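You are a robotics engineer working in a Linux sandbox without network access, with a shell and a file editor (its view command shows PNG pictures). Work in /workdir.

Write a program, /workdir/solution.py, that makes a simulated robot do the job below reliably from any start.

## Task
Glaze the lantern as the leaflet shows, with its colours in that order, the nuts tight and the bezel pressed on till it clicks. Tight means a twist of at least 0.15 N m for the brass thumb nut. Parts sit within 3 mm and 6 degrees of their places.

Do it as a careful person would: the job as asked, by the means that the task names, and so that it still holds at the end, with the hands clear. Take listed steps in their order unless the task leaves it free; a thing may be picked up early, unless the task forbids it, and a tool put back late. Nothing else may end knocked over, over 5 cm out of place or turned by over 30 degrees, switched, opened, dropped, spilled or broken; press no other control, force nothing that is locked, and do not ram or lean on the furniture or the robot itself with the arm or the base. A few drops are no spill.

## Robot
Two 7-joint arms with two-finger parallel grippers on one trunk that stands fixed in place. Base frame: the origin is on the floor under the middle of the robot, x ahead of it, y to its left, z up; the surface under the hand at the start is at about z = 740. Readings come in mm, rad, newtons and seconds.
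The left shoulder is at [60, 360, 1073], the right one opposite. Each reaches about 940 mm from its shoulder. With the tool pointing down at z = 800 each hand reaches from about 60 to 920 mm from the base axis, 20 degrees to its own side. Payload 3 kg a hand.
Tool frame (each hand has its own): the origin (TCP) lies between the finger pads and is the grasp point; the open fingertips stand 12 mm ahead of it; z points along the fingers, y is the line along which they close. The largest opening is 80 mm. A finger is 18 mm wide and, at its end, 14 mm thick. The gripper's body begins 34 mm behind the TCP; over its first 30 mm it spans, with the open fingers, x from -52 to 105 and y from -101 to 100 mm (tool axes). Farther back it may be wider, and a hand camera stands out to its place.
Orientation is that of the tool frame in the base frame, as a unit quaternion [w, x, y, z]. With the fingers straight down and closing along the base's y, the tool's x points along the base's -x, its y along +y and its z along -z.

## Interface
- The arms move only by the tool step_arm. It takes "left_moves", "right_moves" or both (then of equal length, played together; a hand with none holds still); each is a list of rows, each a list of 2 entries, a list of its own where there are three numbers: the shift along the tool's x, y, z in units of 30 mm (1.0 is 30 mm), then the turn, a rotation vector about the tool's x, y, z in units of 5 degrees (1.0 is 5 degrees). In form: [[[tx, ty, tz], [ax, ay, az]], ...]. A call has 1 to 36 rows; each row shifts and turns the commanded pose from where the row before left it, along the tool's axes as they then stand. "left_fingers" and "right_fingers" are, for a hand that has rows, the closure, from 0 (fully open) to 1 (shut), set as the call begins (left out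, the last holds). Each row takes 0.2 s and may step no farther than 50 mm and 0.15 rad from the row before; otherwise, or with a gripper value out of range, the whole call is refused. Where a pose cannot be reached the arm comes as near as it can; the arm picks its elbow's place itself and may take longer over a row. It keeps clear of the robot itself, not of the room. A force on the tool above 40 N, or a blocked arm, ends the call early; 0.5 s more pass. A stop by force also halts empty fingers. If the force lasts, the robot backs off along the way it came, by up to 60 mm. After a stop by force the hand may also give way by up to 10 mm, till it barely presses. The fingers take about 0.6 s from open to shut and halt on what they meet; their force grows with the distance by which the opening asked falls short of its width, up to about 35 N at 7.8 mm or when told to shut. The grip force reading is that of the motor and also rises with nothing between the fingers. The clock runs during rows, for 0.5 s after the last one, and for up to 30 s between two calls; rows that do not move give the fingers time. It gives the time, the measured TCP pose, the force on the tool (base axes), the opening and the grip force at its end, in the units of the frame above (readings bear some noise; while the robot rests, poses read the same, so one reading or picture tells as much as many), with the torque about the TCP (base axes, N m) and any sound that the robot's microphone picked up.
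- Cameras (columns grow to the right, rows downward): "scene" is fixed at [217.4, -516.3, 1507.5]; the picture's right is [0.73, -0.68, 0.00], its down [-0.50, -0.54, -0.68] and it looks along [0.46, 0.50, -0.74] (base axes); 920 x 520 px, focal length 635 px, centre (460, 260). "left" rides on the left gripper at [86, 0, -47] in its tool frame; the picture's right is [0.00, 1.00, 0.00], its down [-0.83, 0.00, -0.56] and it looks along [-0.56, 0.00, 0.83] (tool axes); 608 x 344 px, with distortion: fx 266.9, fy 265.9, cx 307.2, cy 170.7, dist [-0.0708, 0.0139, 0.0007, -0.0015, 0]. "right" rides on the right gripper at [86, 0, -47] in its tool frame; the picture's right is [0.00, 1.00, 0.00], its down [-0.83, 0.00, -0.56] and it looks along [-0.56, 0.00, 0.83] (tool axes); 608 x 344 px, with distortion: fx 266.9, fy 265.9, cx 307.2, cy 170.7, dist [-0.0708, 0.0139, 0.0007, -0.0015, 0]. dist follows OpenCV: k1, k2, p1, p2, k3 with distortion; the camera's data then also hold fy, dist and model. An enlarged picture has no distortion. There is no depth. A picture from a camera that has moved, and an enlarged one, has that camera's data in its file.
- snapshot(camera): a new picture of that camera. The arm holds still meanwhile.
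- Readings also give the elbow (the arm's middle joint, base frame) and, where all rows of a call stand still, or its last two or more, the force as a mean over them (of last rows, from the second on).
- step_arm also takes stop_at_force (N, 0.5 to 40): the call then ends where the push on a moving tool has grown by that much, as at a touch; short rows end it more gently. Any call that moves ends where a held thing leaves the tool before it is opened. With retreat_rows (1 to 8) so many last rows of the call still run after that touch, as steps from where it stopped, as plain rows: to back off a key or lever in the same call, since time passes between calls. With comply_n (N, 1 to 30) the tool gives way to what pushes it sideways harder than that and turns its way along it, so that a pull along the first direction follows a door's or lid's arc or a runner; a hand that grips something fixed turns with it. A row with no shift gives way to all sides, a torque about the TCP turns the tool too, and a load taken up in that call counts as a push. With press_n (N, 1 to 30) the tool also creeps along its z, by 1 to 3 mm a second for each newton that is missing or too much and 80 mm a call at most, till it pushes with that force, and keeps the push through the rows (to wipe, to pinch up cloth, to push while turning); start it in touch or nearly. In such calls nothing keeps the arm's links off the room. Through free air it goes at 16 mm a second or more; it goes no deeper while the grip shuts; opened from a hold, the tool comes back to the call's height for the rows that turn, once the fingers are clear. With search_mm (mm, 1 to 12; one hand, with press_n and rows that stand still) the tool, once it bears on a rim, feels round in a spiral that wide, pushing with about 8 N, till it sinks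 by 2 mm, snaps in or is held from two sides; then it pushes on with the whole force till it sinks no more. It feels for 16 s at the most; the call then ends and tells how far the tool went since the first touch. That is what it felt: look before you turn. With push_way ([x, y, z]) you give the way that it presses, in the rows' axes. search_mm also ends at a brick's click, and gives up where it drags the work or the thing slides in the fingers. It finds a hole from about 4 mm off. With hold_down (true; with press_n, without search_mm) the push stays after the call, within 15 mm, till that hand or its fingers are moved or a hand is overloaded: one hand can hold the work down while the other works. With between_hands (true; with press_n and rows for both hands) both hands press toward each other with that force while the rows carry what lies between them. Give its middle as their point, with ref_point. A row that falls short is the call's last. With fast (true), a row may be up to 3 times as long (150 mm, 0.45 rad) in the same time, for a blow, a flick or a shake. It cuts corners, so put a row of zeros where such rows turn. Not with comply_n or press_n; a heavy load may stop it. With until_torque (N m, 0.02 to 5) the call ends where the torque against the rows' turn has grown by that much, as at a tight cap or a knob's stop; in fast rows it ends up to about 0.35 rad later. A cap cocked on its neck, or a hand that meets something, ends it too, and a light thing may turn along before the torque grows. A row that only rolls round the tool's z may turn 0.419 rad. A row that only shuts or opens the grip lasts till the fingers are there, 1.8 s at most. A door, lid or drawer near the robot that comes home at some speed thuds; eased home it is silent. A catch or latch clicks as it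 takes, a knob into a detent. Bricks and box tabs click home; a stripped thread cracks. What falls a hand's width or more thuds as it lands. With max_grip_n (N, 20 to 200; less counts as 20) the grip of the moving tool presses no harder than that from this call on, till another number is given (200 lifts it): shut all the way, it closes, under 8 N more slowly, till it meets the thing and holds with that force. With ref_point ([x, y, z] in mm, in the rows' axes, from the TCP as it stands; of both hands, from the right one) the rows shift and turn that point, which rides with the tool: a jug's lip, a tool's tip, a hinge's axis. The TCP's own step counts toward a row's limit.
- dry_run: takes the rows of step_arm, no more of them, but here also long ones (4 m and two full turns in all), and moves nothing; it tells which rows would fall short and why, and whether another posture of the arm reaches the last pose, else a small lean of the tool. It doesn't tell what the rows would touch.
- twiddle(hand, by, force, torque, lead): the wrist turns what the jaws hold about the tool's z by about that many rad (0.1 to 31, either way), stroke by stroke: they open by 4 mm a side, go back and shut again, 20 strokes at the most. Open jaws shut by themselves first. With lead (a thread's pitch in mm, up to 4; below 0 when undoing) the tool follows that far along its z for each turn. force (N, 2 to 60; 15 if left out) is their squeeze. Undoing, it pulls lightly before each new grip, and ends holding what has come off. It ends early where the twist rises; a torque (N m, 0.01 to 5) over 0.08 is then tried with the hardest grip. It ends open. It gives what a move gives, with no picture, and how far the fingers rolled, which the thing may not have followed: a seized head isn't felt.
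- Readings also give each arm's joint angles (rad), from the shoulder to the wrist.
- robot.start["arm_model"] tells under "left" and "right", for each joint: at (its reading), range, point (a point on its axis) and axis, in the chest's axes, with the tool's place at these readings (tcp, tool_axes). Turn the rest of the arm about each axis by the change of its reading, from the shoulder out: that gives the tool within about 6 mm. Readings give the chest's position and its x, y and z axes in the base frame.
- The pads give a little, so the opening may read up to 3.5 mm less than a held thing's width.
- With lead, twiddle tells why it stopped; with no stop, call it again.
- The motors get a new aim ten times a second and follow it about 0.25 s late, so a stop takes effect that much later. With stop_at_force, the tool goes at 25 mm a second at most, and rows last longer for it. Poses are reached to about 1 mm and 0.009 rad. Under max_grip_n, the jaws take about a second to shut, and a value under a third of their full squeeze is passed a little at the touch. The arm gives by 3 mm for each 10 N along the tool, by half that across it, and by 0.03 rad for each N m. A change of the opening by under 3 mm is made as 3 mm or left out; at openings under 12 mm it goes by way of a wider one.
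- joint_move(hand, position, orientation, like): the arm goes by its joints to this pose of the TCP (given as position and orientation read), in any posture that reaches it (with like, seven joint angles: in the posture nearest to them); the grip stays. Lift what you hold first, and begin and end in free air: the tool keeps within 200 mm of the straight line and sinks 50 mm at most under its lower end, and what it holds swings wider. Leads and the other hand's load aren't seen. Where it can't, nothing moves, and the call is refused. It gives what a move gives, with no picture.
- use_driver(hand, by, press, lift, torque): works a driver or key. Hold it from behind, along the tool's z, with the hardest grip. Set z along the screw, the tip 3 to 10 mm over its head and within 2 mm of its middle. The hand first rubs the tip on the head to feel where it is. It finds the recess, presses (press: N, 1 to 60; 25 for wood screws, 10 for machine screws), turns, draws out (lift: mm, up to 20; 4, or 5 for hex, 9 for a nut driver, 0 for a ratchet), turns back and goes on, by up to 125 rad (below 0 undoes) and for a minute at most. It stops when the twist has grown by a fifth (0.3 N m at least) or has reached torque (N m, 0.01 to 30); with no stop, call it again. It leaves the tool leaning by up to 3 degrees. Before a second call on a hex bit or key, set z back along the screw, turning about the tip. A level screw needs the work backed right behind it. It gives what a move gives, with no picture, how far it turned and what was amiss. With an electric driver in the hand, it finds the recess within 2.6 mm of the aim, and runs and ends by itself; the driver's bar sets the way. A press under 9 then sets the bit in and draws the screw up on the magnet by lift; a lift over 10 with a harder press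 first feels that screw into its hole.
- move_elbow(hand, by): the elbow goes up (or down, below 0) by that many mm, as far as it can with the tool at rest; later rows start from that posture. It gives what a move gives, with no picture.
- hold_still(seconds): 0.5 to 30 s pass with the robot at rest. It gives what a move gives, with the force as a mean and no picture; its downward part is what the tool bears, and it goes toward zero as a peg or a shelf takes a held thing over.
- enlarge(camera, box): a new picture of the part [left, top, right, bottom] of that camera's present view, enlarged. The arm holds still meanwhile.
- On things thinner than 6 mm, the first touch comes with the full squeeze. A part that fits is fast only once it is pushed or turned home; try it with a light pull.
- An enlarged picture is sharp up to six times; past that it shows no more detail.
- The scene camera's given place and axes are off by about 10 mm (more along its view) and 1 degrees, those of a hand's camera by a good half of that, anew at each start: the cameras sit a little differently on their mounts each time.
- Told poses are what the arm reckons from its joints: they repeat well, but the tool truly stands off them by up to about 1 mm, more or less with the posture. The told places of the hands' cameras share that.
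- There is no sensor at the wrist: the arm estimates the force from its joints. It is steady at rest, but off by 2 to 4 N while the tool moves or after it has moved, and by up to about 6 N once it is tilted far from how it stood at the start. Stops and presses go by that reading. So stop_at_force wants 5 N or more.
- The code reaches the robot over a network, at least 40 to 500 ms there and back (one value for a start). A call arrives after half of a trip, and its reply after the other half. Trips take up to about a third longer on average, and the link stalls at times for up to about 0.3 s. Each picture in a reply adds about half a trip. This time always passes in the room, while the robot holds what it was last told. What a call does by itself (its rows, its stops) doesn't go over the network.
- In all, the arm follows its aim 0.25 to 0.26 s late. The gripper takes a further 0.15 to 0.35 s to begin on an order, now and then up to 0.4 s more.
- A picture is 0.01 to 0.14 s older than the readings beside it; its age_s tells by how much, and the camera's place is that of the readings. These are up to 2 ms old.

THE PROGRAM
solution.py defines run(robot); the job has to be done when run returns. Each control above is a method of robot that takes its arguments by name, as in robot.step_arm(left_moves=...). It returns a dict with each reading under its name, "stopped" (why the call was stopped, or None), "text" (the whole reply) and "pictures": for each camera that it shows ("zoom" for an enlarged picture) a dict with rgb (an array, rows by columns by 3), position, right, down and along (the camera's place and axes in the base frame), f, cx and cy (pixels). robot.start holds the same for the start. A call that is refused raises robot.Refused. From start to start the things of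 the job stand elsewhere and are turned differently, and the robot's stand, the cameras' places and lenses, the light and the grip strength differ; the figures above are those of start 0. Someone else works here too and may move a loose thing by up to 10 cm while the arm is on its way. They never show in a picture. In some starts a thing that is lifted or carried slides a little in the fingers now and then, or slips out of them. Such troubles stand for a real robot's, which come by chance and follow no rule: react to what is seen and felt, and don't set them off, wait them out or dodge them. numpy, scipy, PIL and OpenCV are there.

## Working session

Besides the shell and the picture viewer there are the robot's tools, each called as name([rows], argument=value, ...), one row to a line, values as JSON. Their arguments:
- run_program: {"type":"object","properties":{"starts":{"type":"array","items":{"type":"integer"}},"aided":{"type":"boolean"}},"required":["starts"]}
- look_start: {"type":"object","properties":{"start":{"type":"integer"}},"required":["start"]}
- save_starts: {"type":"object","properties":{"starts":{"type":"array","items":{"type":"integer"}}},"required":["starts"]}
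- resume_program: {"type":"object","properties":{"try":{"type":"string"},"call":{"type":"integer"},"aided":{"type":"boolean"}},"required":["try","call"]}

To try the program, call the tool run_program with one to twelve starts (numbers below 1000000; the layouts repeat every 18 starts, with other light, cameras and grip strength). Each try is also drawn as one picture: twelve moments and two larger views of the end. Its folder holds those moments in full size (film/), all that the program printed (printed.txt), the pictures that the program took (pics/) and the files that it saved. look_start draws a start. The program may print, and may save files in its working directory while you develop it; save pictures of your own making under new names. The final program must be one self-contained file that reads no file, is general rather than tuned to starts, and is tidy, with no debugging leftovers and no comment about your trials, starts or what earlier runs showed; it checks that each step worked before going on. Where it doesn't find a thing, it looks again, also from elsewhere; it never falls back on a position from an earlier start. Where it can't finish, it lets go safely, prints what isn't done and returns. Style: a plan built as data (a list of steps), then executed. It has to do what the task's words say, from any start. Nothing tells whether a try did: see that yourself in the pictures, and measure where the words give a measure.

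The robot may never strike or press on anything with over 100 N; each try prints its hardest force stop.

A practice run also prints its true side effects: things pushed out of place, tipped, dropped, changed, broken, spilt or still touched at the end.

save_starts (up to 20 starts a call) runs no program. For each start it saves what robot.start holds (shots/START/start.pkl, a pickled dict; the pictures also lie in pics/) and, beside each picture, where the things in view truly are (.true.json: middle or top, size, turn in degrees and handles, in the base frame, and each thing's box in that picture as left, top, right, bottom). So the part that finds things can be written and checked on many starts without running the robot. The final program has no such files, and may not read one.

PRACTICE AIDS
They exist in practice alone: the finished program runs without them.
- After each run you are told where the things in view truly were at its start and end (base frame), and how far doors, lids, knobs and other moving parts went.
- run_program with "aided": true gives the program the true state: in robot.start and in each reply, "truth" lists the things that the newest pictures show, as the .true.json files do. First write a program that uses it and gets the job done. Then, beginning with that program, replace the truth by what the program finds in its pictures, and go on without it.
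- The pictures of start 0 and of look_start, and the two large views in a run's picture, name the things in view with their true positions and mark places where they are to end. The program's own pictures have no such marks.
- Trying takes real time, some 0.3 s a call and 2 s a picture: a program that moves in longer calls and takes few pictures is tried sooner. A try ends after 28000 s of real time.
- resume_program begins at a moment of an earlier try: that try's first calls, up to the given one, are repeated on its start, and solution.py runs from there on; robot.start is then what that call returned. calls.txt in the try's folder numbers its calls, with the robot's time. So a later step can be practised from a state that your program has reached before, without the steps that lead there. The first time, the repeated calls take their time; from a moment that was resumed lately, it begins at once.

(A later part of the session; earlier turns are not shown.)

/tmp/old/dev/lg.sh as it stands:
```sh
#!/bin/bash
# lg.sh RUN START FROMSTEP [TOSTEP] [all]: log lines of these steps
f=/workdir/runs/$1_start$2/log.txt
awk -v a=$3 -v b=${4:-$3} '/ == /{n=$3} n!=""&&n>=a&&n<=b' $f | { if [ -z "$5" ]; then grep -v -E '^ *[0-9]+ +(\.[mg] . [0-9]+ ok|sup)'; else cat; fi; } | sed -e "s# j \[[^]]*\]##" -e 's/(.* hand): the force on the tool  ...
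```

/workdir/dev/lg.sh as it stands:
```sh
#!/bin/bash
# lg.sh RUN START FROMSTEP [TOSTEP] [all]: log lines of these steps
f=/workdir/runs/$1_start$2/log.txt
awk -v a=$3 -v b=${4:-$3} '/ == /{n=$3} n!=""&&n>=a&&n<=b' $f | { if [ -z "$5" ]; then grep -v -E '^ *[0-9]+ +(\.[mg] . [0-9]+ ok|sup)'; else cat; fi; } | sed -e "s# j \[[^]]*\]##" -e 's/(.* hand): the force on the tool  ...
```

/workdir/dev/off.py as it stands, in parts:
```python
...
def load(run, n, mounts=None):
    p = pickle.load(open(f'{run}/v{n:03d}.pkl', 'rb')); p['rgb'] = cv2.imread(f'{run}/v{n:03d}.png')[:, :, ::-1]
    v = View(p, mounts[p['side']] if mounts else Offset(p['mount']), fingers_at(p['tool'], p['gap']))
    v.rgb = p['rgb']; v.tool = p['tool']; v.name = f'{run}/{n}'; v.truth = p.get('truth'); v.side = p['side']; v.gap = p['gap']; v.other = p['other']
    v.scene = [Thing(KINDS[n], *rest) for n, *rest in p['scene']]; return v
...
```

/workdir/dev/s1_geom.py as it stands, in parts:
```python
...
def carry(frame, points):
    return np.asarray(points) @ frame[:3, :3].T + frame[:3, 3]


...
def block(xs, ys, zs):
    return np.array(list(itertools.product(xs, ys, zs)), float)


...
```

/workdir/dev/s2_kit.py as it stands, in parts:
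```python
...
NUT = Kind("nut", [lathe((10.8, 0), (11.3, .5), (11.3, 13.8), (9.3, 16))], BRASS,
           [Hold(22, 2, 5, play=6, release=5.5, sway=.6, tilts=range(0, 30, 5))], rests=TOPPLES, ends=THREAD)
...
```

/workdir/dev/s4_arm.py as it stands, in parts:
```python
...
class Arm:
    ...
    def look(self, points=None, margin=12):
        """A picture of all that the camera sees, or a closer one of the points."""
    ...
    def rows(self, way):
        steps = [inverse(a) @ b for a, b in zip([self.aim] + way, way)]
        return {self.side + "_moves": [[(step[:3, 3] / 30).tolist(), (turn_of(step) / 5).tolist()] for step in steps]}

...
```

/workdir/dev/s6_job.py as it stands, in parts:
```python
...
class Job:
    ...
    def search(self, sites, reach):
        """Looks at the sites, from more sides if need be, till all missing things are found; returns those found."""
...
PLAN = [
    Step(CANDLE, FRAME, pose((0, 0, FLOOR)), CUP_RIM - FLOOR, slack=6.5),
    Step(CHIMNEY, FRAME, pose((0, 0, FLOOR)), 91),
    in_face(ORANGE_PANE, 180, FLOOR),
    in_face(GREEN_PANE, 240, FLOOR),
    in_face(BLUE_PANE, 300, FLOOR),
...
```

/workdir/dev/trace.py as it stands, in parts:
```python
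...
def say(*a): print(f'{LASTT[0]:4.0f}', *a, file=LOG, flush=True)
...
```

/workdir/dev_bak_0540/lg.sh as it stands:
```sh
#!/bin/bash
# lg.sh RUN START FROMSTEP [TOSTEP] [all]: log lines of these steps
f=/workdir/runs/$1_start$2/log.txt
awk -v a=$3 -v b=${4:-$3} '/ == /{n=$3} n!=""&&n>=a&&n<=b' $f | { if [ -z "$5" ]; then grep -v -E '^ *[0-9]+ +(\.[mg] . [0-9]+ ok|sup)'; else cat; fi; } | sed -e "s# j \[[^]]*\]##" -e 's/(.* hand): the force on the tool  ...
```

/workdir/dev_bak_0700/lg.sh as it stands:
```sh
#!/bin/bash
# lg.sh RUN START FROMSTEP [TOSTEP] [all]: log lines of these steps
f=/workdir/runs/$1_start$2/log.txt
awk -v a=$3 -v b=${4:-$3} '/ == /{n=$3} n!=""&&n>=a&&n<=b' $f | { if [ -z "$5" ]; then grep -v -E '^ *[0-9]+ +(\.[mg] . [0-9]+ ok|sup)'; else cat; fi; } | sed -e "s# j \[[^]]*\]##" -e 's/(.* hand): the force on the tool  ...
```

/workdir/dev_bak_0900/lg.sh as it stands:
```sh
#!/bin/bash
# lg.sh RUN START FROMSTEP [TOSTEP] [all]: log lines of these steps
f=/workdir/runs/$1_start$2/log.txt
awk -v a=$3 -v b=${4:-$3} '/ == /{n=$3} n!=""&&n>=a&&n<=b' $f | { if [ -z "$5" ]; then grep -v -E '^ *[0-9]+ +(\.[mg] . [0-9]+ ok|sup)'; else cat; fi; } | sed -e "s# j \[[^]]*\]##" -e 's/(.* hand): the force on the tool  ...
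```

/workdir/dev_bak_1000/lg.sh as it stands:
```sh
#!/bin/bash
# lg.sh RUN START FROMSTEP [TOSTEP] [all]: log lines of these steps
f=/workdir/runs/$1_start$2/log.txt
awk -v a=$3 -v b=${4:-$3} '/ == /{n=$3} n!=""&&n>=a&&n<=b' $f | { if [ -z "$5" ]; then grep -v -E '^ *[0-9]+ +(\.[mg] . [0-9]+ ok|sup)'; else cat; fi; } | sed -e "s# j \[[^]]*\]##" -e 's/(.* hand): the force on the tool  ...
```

```bash
cd /workdir; grep -c "limit at" runs/02[45]_start*/log.txt | grep -v ":0"; for s in 323; do dev/lg.sh 029 $s 15 15 all | grep -v "sup \|elbow" | awk '$1>=640 && $1<=716' | cut -c1-150 ; done; echo ...;  dev/lg.sh 029 323 15 15 all | grep -v "sup \|elbow" | tail -22 | cut -c1-150
```

```text
runs/025_start234/log.txt:1
 642 .m r 19 ok [610.1 -72.5 873.8] y74 e [-1.1 -0.3 -0.2] 0.2 F [-2 0 -1] Tz 0.03 Tt 0.03 gap 0.0 
 647 .m r 19 ok [599.1 -44.9 873.5] y-31 e [-0.3 -0.3 -0.5] 0.4 F [-2 -1 -0] Tz 0.07 Tt 0.07 gap 0.0 
 648 POSTURE nut [118, 119, 120] tilt 0 yaw 0 at [-153.8 -3.4 8.7] [0.67 0.21 0.17 0.15 0.18 0.23 0.19 0.20 0.21 0.21] ends [0 0 0 102] 
 648 == 15 nut -0 right cost 38 w22 tilt 20 drop 0.0 stroke 90 from [-149 -53] call 388 wall 2253
 656 .m r 22 ok [619.2 -105.4 846.1] y75 e [-0.4 0.2 0.1] 0.3 F [-1 -2 1] Tz 0.01 Tt -0.00 gap 34.0 
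 657 .m r 2 ok [619.0 -105.8 797.9] y75 e [-0.2 -0.2 0.0] 0.3 F [-0 -2 1] Tz 0.01 Tt -0.02 gap 34.0 
 659 .F r 5 ok [619.2 -105.4 776.1] y75 e [0.0 0.2 0.2] 0.4 F [-1 -3 2] Tz 0.11 Tt 0.05 gap 34.0 
 660 .g r 1 ok [619.1 -105.3 776.2] y75 e [-0.1 0.3 0.3] 0.3 F [-1 -1 1] Tz 0.10 Tt 0.06 gap 20.8 
 661 .m r 3 ok [619.0 -105.7 795.7] y75 e [-0.2 -0.1 -0.2] 0.4 F [-1 -1 1] Tz -0.02 Tt -0.05 gap 20.8 
 661 pick d [-0.4 -0.0 -0.1 0.0 -0.0 -0.0] 
 664 .m r 13 ok [828.9 -17.1 916.1] y70 e [-0.5 -0.2 0.7] 0.2 F [-1 -1 0] Tz 0.02 Tt -0.03 gap 20.8 
 668 .m l 13 ok [632.7 185.9 1046.5] y-60 e [-0.3 -0.5 0.2] 0.1 F [2 -1 -0] Tz 0.30 Tt 0.21 gap 0.0 
 669 .m r 1 ok [828.7 -18.2 907.8] y70 e [-0.2 0.1 0.6] 0.3 F [0 -2 0] Tz 0.12 Tt 0.03 gap 20.8 
 671 .F r 5 ok [828.6 -18.2 902.5] y70 e [-0.3 0.1 2.8] 0.3 F [-2 -4 6] Tz 0.10 Tt 0.06 gap 20.8 
 674 .m r 16 ok [826.2 -14.6 902.6] y-20 e [-0.7 -0.2 1.6] 0.3 F [-0 1 3] Tz -0.02 Tt -0.06 gap 20.8 
 675 .m r 2 ok [825.9 -14.8 906.8] y-20 e [-0.3 -0.2 0.2] 0.1 F [-1 -2 -1] Tz 0.04 Tt -0.06 gap 20.8 
 676 .m r 2 ok [825.8 -14.9 916.7] y-20 e [-0.4 -0.3 -0.5] 0.1 F [-1 1 -1] Tz 0.00 Tt -0.00 gap 20.8 
 679 .m r 12 ok [829.4 -18.1 917.2] y70 e [0.5 0.2 -0.0] 0.3 F [-2 -2 1] Tz -0.02 Tt -0.01 gap 20.8 
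 681 .m r 1 ok [830.3 -16.4 916.6] y70 e [-0.4 -0.1 0.1] 0.3 F [1 -3 0] Tz 0.07 Tt 0.01 gap 20.8 
 683 .m r 1 ok [830.5 -17.1 906.1] y70 e [-0.1 -0.2 -0.7] 0.4 F [-0 -2 1] Tz -0.08 Tt -0.12 gap 20.5 
 684 .F r 5 NO [830.5 -16.9 901.1] y70 e [-0.1 -0.0 1.8] 0.2 F [-2 -1 1] Tz -0.03 Tt -0.04 gap 20.5 row 5 
 688 .m r 16 ok [829.2 -14.9 901.1] y-20 e [-0.4 0.1 1.5] 0.1 F [-1 3 2] Tz 0.05 Tt 0.02 gap 20.5 
 689 .m r 2 ok [829.1 -14.9 901.1] y-20 e [-0.1 0.0 -4.0] 0.0 F [4 5 -6] Tz 0.07 Tt 0.01 gap 20.5 
 691 .g r 1 ok [829.2 -14.9 901.1] y-20 e [0.0 0.0 -4.0] 0.2 F [-2 -0 0] Tz 0.05 Tt -0.04 gap 27.5 
 693 .m r 5 ok [831.0 -18.0 898.7] y70 e [0.4 -1.4 0.5] 0.1 F [-1 -2 1] Tz 0.00 Tt -0.01 gap 27.5 
 694 .g r 1 ok [830.2 -17.5 898.6] y70 e [-0.8 0.5 -0.1] 0.0 F [-1 -0 0] Tz 0.02 Tt 0.02 gap 21.5 
 696 .T r 12 ok [829.0 -14.3 898.4] y-20 e [-1.0 0.9 0.2] 0.4 F [-4 -1 1] Tz 0.09 Tt 0.03 gap 21.5 
 698 .g r 1 ok [828.9 -14.7 897.2] y-20 e [-1.1 0.5 -1.0] 0.4 F [-1 0 0] Tz 0.08 Tt 0.05 gap 27.5 
 699 .m r 5 ok [830.3 -15.8 898.3] y70 e [-0.4 0.3 0.1] 0.4 F [-1 -3 1] Tz -0.01 Tt -0.01 gap 27.5 
 700 .g r 1 ok [830.8 -15.8 898.2] y70 e [0.2 0.2 -0.0] 0.2 F [2 -2 0] Tz 0.01 Tt 0.02 gap 20.5 
 704 .T r 12 ok [830.2 -15.0 898.0] y-20 e [0.1 -0.3 -0.2] 0.2 F [2 0 0] Tz 0.02 Tt -0.04 gap 20.5 
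 705 .g r 1 ok [830.2 -15.0 898.1] y-20 e [0.1 -0.3 -0.1] 0.1 F [-2 -0 0] Tz 0.00 Tt -0.06 gap 27.5 
 707 .m r 5 ok [830.0 -16.2 898.1] y70 e [-0.6 0.1 -0.1] 0.1 F [-1 -1 1] Tz -0.03 Tt -0.02 gap 27.5 
 708 .g r 1 ok [830.2 -16.5 897.9] y70 e [-0.2 -0.2 -0.3] 0.1 F [-0 -3 1] Tz 0.01 Tt 0.02 gap 21.5 
 711 .T r 12 ok [829.6 -14.5 897.6] y-20 e [-0.4 0.4 -0.6] 0.2 F [-2 2 -0] Tz -0.02 Tt -0.04 gap 21.5 
 712 .g r 1 ok [829.6 -14.6 897.6] y-20 e [-0.4 0.3 -0.6] 0.1 F [-2 1 -0] Tz 0.00 Tt -0.03 gap 27.5 
 714 .m r 5 ok [829.5 -16.9 897.9] y70 e [-0.9 -1.0 -0.3] 0.5 F [-2 -3 1] Tz -0.02 Tt -0.04 gap 27.5 
 715 .g r 1 ok [829.9 -16.8 898.0] y70 e [0.3 0.0 0.1] 0.5 F [1 -2 0] Tz 0.02 Tt -0.01 gap 20.8 
...
 997 .T r 12 ok [830.5 -14.2 898.8] y-20 e [-0.0 -0.0 0.6] 0.2 F [-2 1 -1] Tz 0.01 Tt -0.06 gap 21.0 
 999 .g r 1 ok [831.3 -15.3 898.8] y-20 e [0.8 -1.1 0.6] 0.3 F [-1 0 0] Tz 0.05 Tt 0.04 gap 28.0 
1001 .m r 5 ok [830.9 -17.5 897.6] y70 e [-0.3 -1.9 -0.6] 0.2 F [-1 -2 -0] Tz 0.09 Tt 0.08 gap 28.0 
1002 .g r 1 ok [830.3 -17.5 898.8] y70 e [-0.6 -0.0 1.2] 0.1 F [-6 -1 2] Tz 0.11 Tt 0.16 gap 20.8 
1005 .T r 12 ok [831.2 -14.9 899.0] y-20 e [0.7 -0.7 0.8] 0.3 F [-3 -0 -1] Tz 0.06 Tt 0.04 gap 21.0 
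1007 .g r 1 ok [830.6 -14.1 898.9] y-20 e [0.1 0.1 0.7] 0.3 F [-1 -0 -0] Tz 0.03 Tt -0.01 gap 28.0 
1009 .m r 5 ok [830.6 -14.9 898.8] y70 e [-0.3 1.0 0.6] 0.3 F [-2 -3 -1] Tz 0.06 Tt 0.07 gap 28.0 
1010 .g r 1 ok [831.1 -14.9 898.6] y70 e [0.4 0.2 -0.1] 0.2 F [0 -3 2] Tz 0.16 Tt 0.17 gap 20.8 
1013 .T r 12 ok [830.5 -14.2 898.8] y-20 e [0.3 0.3 0.6] 0.1 F [-3 2 0] Tz 0.12 Tt 0.06 gap 21.0 
1016 .g r 1 ok [830.8 -15.9 898.3] y-20 e [0.6 -1.4 0.1] 0.1 F [-1 -1 -0] Tz 0.04 Tt -0.01 gap 27.0 
1017 .m r 5 ok [831.1 -17.2 898.5] y70 e [0.2 -1.7 0.3] 0.4 F [-1 -2 2] Tz 0.06 Tt 0.08 gap 27.0 
1018 .g r 1 ok [830.7 -17.0 897.8] y70 e [-0.4 0.2 -0.7] 0.3 F [-3 -1 1] Tz 0.14 Tt 0.13 gap 20.8 
1022 .T r 12 ok [830.3 -14.0 898.1] y-20 e [0.1 0.1 -0.1] 0.2 F [-2 -2 -0] Tz 0.01 Tt -0.01 gap 21.2 
1023 .g r 1 ok [830.3 -14.1 898.2] y-20 e [0.1 0.0 0.0] 0.2 F [-2 -1 -0] Tz -0.03 Tt -0.08 gap 27.0 
1025 .m r 5 ok [831.3 -14.3 898.1] y70 e [0.1 1.2 -0.1] 0.5 F [-1 -3 0] Tz 0.10 Tt 0.10 gap 27.0 
1026 .g r 1 ok [831.6 -14.3 898.2] y70 e [0.3 0.2 0.1] 0.1 F [1 -4 2] Tz 0.21 Tt 0.20 gap 21.0 
1030 .T r 12 ok [830.6 -14.3 897.9] y-20 e [-0.0 -0.2 -0.3] 0.3 F [-2 -1 1] Tz -0.07 Tt -0.09 gap 21.2 
1032 .g r 1 ok [830.9 -16.0 897.7] y-20 e [0.3 -1.9 -0.5] 0.3 F [-1 -0 1] Tz 0.00 Tt -0.05 gap 27.0 
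1034 .m r 5 ok [827.6 -16.3 970.7] y-20 e [-0.3 -1.0 -1.5] 0.3 F [-1 -0 -1] Tz 0.07 Tt 0.04 gap 27.0 
1037 .m l 13 ok [598.4 560.3 1029.4] y0 e [-1.6 0.3 -0.1] 0.2 F [0 -0 1] Tz -0.01 Tt -0.01 gap 0.0 
1041 .m r 18 ok [600.7 -561.7 1029.0] y0 e [0.7 -1.7 -0.5] 0.4 F [-1 -1 -1] Tz 0.02 Tt 0.02 gap 27.0 
1041 END wall 3580
```

```bash
cd /workdir; cat > dev/nuts2.py <<'E'
import glob, re, sys, numpy as np
for f in sorted(sum((glob.glob(f'/workdir/runs/{r}_start*/log.txt') for r in sys.argv[1:]), [])):
    cur = None; rows = []
    for l in open(f):
        m = re.match(r' *\d+ == (\d+) nut -?\d+ (\w+) cost (\d+) w22 tilt (-?\d+) drop \S+ stroke (\d+)', l)
        if m: cur = dict(step=m[1], arm=m[2][0], tilt=m[4], stroke=int(m[5]), s='', gaps=[], tt=[]); rows.append(cur)
        elif ' == ' in l: cur = None
        if cur and '.T' in l:
            cur['s'] += '.' if ' ok ' in l else 'X'; cur['gaps'].append(float(re.search(r'gap ([\d.]+)', l)[1])); cur['tt'].append(float(re.search(r'Tt (-?[\d.]+)', l)[1]))
    for c in rows:
        if c['s']:
            i = c['s'].find('X'); tail = c['s'][i:] if i >= 0 else ''
            print(f.split('/')[3][-3:], 'L%02d' % (int(f.split('/')[3].split('start')[1]) % 18), c['step'], c['arm'], 't' + c['tilt'], c['stroke'], f"first stop at {(i + 1) * c['stroke'] / 360:.1f}", tail, 'gap', np.percentile(c['gaps'], [0, 50, 100]))
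E
python3 dev/nuts2.py 029 025 024 | awk '$3==15' | cut -c1-110
```

```text
180 L00 15 r t20 85 first stop at 6.1 XXXX gap [20.2 20.5 21.1]
182 L02 15 r t15 90 first stop at 6.0 XXXX gap [20.4 20.7 21.3]
185 L05 15 r t10 90 first stop at 6.0 XXXX gap [20.4 20.8 21.2]
188 L08 15 r t5 90 first stop at 6.0 XXXX gap [20.5 20.5 21.2]
191 L11 15 r t20 80 first stop at 6.7 X.....X.XXX gap [20.5 21.2 21.2]
196 L16 15 r t5 90 first stop at 6.0 XXXX gap [20.2 20.5 21.3]
199 L01 15 r t20 85 first stop at 5.9 XXXX gap [20.4  20.55 21.3 ]
201 L03 15 r t15 90 first stop at 2.0 X...............XXXX gap [20.4 20.4 21.3]
208 L10 15 r t10 90 first stop at 6.0 XXXX gap [20.5 21.1 21.4]
210 L12 15 r t20 80 first stop at 6.0 XXXX gap [20.3 20.5 21.3]
215 L17 15 r t20 80 first stop at 6.0 XXXX gap [20.5  20.95 21.4 ]
234 L00 15 r t20 85 first stop at 5.9 X...XX.XX gap [20.5 20.8 21.4]
235 L01 15 r t20 85 first stop at 6.4 XX...X.X.XX...XX.XX gap [20.7 21.1 21.4]
237 L03 15 r t15 90 first stop at 6.0 XXXX gap [20.2 20.5 21.3]
239 L05 15 r t10 90 first stop at 6.0 XXXX gap [20.6 20.7 21.4]
244 L10 15 r t15 90 first stop at 6.0 XX.XX gap [20.5 21.1 21.4]
245 L11 15 r t20 85 first stop at 5.9 XXXX gap [20.2 20.8 21.3]
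250 L16 15 r t5 90 first stop at 6.0 XXXX gap [20.4 20.9 21.1]
251 L17 15 r t20 90 first stop at 6.0 X.XXX gap [20.4 20.4 21.1]
306 L00 15 r t20 85 first stop at 5.9 X..XXXX gap [20.3 21.1 21.3]
308 L02 15 r t15 90 first stop at 6.0 XXXX gap [20.5 20.8 21.4]
309 L03 15 r t15 90 first stop at 6.0 XXXX gap [20.3 20.5 21.1]
311 L05 15 r t10 90 first stop at 6.0 XXXX gap [20.4 20.7 21.3]
314 L08 15 r t5 90 first stop at 6.0 XXXX gap [20.4 20.6 21.4]
316 L10 15 r t10 90 first stop at 6.0 XXXX gap [20.2 20.5 21.2]
317 L11 15 r t20 80 first stop at 6.0 XXXX gap [20.4 20.6 21.1]
318 L12 15 r t20 85 first stop at 5.9 X.X...XX.X.X.X.X..X.XX...X.XX..X gap [20.5 20.7 21.4]
319 L13 15 r t20 75 first stop at 6.2 XXX.X gap [20.3 20.5 21.1]
320 L14 15 r t20 85 first stop at 1.9 X............X...XXXX gap [20.5 20.9 21.2]
322 L16 15 r t5 85 first stop at 6.1 XXXX gap [20.5 20.9 21.7]
323 L17 15 r t20 90 first stop at 9.2 X....... gap [20.5 21.  21.5]
```

```bash
cd /workdir; grep -h HEARD runs/029_start318/log.txt runs/029_start323/log.txt; python3 - <<'E'
import pickle
p=pickle.load(open('/workdir/runs/029_start323/v121.pkl','rb')); print(p['truth'])
E
cat > dev/x6.py <<'E'
# exercise: log the nut's true turn between the strokes
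_follow = Arm.follow; SCREW = [None]
def peek(arm, tag):
    seat = SCREW[0]; arm.look(carry(seat, block((-12, 12), (-12, 12), (0, 20))))
    c = [x for x in TRUTH[0] if 'nut' in x['name'] and np.linalg.norm(np.subtract(x['centre'], seat[:3, 3])) < 30]
    say(' PEEK', tag, [(x['centre'], x.get('turn', x.get('yaw'))) for x in c])
def follow(s, way, gap=None, **g):
    if 'until_torque' in g: peek(s, 'before')
    ok = _follow(s, way, gap, **g)
    if 'until_torque' in g: peek(s, 'after')
    return ok
Arm.follow = follow
_sd = Job.screw_down
def screw(s, b, step):
    SCREW[0] = s.seat(step); return _sd(s, b, step)
for st in PLAN:
    if st.kind is NUT: st.fasten = screw
E
```

```text
[{'name': 'battery candle', 'centre': [770.0, -50.0, 819.0], 'size': [36.0, 36.0, 91.0], 'yaw': 30.0, 'tilt': 0, 'foot_top_z': [774.0, 865.0]}, {'name': 'glass chimney', 'centre': [771.0, -50.0, 821.0], 'size': [51.0, 51.0, 95.0], 'yaw': 0.0, 'tilt': 0, 'foot_top_z': [774.0, 869.0]}, {'name': 'orange lantern pane', 'centre': [709.0, -50.0, 809.0], 'size': [60.0, 3.0, 70.0], 'yaw': -90.0, 'tilt': 0, 'foot_top_z': [774.0, 844.0]}, {'name': 'leaded frieze', 'centre': [740.0, -103.0, 859.0], 'size': [60.0, 5.0, 30.0], 'yaw': -30.0, 'tilt': 0, 'foot_top_z': [844.0, 874.0]}, {'name': 'green lantern pane', 'centre': [740.0, -103.0, 809.0], 'size': [60.0, 3.0, 70.0], 'yaw': -30.0, 'tilt': 0, 'foot_top_z': [774.0, 844.0]}, {'name': 'leaded frieze', 'centre': [801.0, -102.0, 859.0], 'size': [60.0, 5.0, 30.0], 'yaw': -150.0, 'tilt': 0, 'foot_top_z': [844.0, 874.0]}, {'name': 'blue lantern pane', 'centre': [740.0, 3.0, 809.0], 'size': [60.0, 3.0, 70.0], 'yaw': 30.0, 'tilt': 0, 'foot_top_z': [774.0, 844.0]}, {'name': 'leaded frieze', 'centre': [710.0, -50.0, 859.0], 'size': [60.0, 5.0, 30.0], 'yaw': -90.0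, 'tilt': 0, 'foot_top_z': [844.0, 874.0]}, {'name': 'orange lantern pane', 'centre': [830.0, -50.0, 809.0], 'size': [60.0, 3.0, 70.0], 'yaw': -90.0, 'tilt': 0, 'foot_top_z': [774.0, 844.0]}, {'name': 'leaded frieze', 'centre': [740.0, 2.0, 859.0], 'size': [60.0, 5.0, 30.0], 'yaw': -149.0, 'tilt': 0, 'foot_top_z': [844.0, 874.0]}, {'name': 'green lantern pane', 'centre': [801.0, 2.0, 809.0], 'size': [60.0, 3.0, 70.0], 'yaw': -31.0, 'tilt': 0, 'foot_top_z': [774.0, 844.0]}, {'name': 'leaded frieze', 'centre': [830.0, -50.0, 859.0], 'size': [60.0, 5.0, 30.0], 'yaw': -90.0, 'tilt': 0, 'foot_top_z': [844.0, 874.0]}, {'name': 'blue lantern pane', 'centre': [801.0, -103.0, 809.0], 'size': [60.0, 3.0, 70.0], 'yaw': -150.0, 'tilt': 0, 'foot_top_z': [774.0, 844.0]}, {'name': 'leaded frieze', 'centre': [801.0, 2.0, 859.0], 'size': [60.0, 5.0, 30.0], 'yaw': -31.0, 'tilt': 0, 'foot_top_z': [844.0, 874.0]}, {'name': 'lantern roof', 'centre': [769.0, -50.0, 895.0], 'size': [174.0, 151.0, 38.0], 'yaw': -90.0, 'tilt': 0, 'foot_top_z': [876.0, 914.0]}, {'name': 'red glass roundel', 'centre': [750.0, 150.0, 780.0], 'size': [45.0, 45.0, 5.0], 'yaw': 0.0, 'tilt': 0, 'foot_top_z': [778.0, 783.0]}]
```

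```bash
cd /workdir && cat dev/x6.py && cat dev/build.sh && grep -n "def \|^class " dev/s6_job.py
```

```text
# exercise: log the nut's true turn between the strokes
_follow = Arm.follow; SCREW = [None]
def peek(arm, tag):
    seat = SCREW[0]; arm.look(carry(seat, block((-12, 12), (-12, 12), (0, 20))))
    c = [x for x in TRUTH[0] if 'nut' in x['name'] and np.linalg.norm(np.subtract(x['centre'], seat[:3, 3])) < 30]
    say(' PEEK', tag, [(x['centre'], x.get('turn', x.get('yaw'))) for x in c])
def follow(s, way, gap=None, **g):
    if 'until_torque' in g: peek(s, 'before')
    ok = _follow(s, way, gap, **g)
    if 'until_torque' in g: peek(s, 'after')
    return ok
Arm.follow = follow
_sd = Job.screw_down
def screw(s, b, step):
    SCREW[0] = s.seat(step); return _sd(s, b, step)
for st in PLAN:
    if st.kind is NUT: st.fasten = screw
#!/bin/bash
# build.sh final | build.sh dev [STOP] [state.pkl]
cd /workdir; cat dev/s[0-9]_*.py > solution.py
if [ "$1" != final ]; then cat dev/trace.py >> solution.py; echo "STOP = ${2:-99}; SKIP = '$SKIP'.split()" >> solution.py
[ -n "$EXTRA" ] && cat $EXTRA >> solution.py
if [ -n "$3" ]; then python3 -c "
import pickle;b=open('$3','rb').read();print('STATE = pickle.loads(%r)'%b);import sys;print('resume at call',pickle.loads(b)['call'],file=sys.stderr)" >> solution.py; else echo "STATE = None" >> solution.py; fi; fi
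python3 -c "import solution" && wc -l solution.py
23:class Lost(Trouble):
27:class Stuck(Trouble):
31:class HemmedIn(Trouble):
35:class Job:
36:    def __init__(self, robot):
42:    def all_of(self, kind, fitted=False):
45:    def other(self, arm):
50:    def way_to(self, arm, start, end, load=None):
58:    def travel(self, arm, tool, gap=None, carrying=None):
71:    def park(self, arm):
74:    def look_from(self, arm, target, yaw, tilt, away, points=None):
81:    def look_round(self, site, turns, away, points=None):
89:    def find_frame(self):
101:    def calibrate(self):
123:    def missing(self):
127:    def search(self, sites, reach):
153:    def halves(self):
156:    def survey(self):
164:    def draw_near(self):
166:        def reach(angle):
186:    def find_plate(self, kind, sites):
196:    def find_again(self, lost):
210:    def inspect(self, arm, thing, base, belief, starts):
229:    def inspect_held(self, transfer, base):
240:    def seat(self, step):
243:    def to_seat(self, things, step, later):
245:        def best(for_step, among, without=None):
255:    def ways_out(self, thing, step):
260:        def cost(way_up):
269:    def rescue(self, things, step):
279:    def choose(self, step, later):
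296:    def check_grip(self, transfer):
302:    def pick(self, transfer):
328:    def insert(self, transfer, step):
335:        def seated(nudge=(0, 0)):
361:    def set_down(self, transfer, place):
370:    def let_go(self, transfer):
377:    def confirm(self, transfer, step):
392:    def carry_out(self, transfer, step):
407:    def do(self, step, later):
422:    def work_off(self, to_do):
439:    def screw_down(self, transfer, step):
467:    def press_home(self, transfer, step):
482:class Step:
499:def in_face(kind, angle, height):
504:def on_stud(angle):
526:def run(robot):
```

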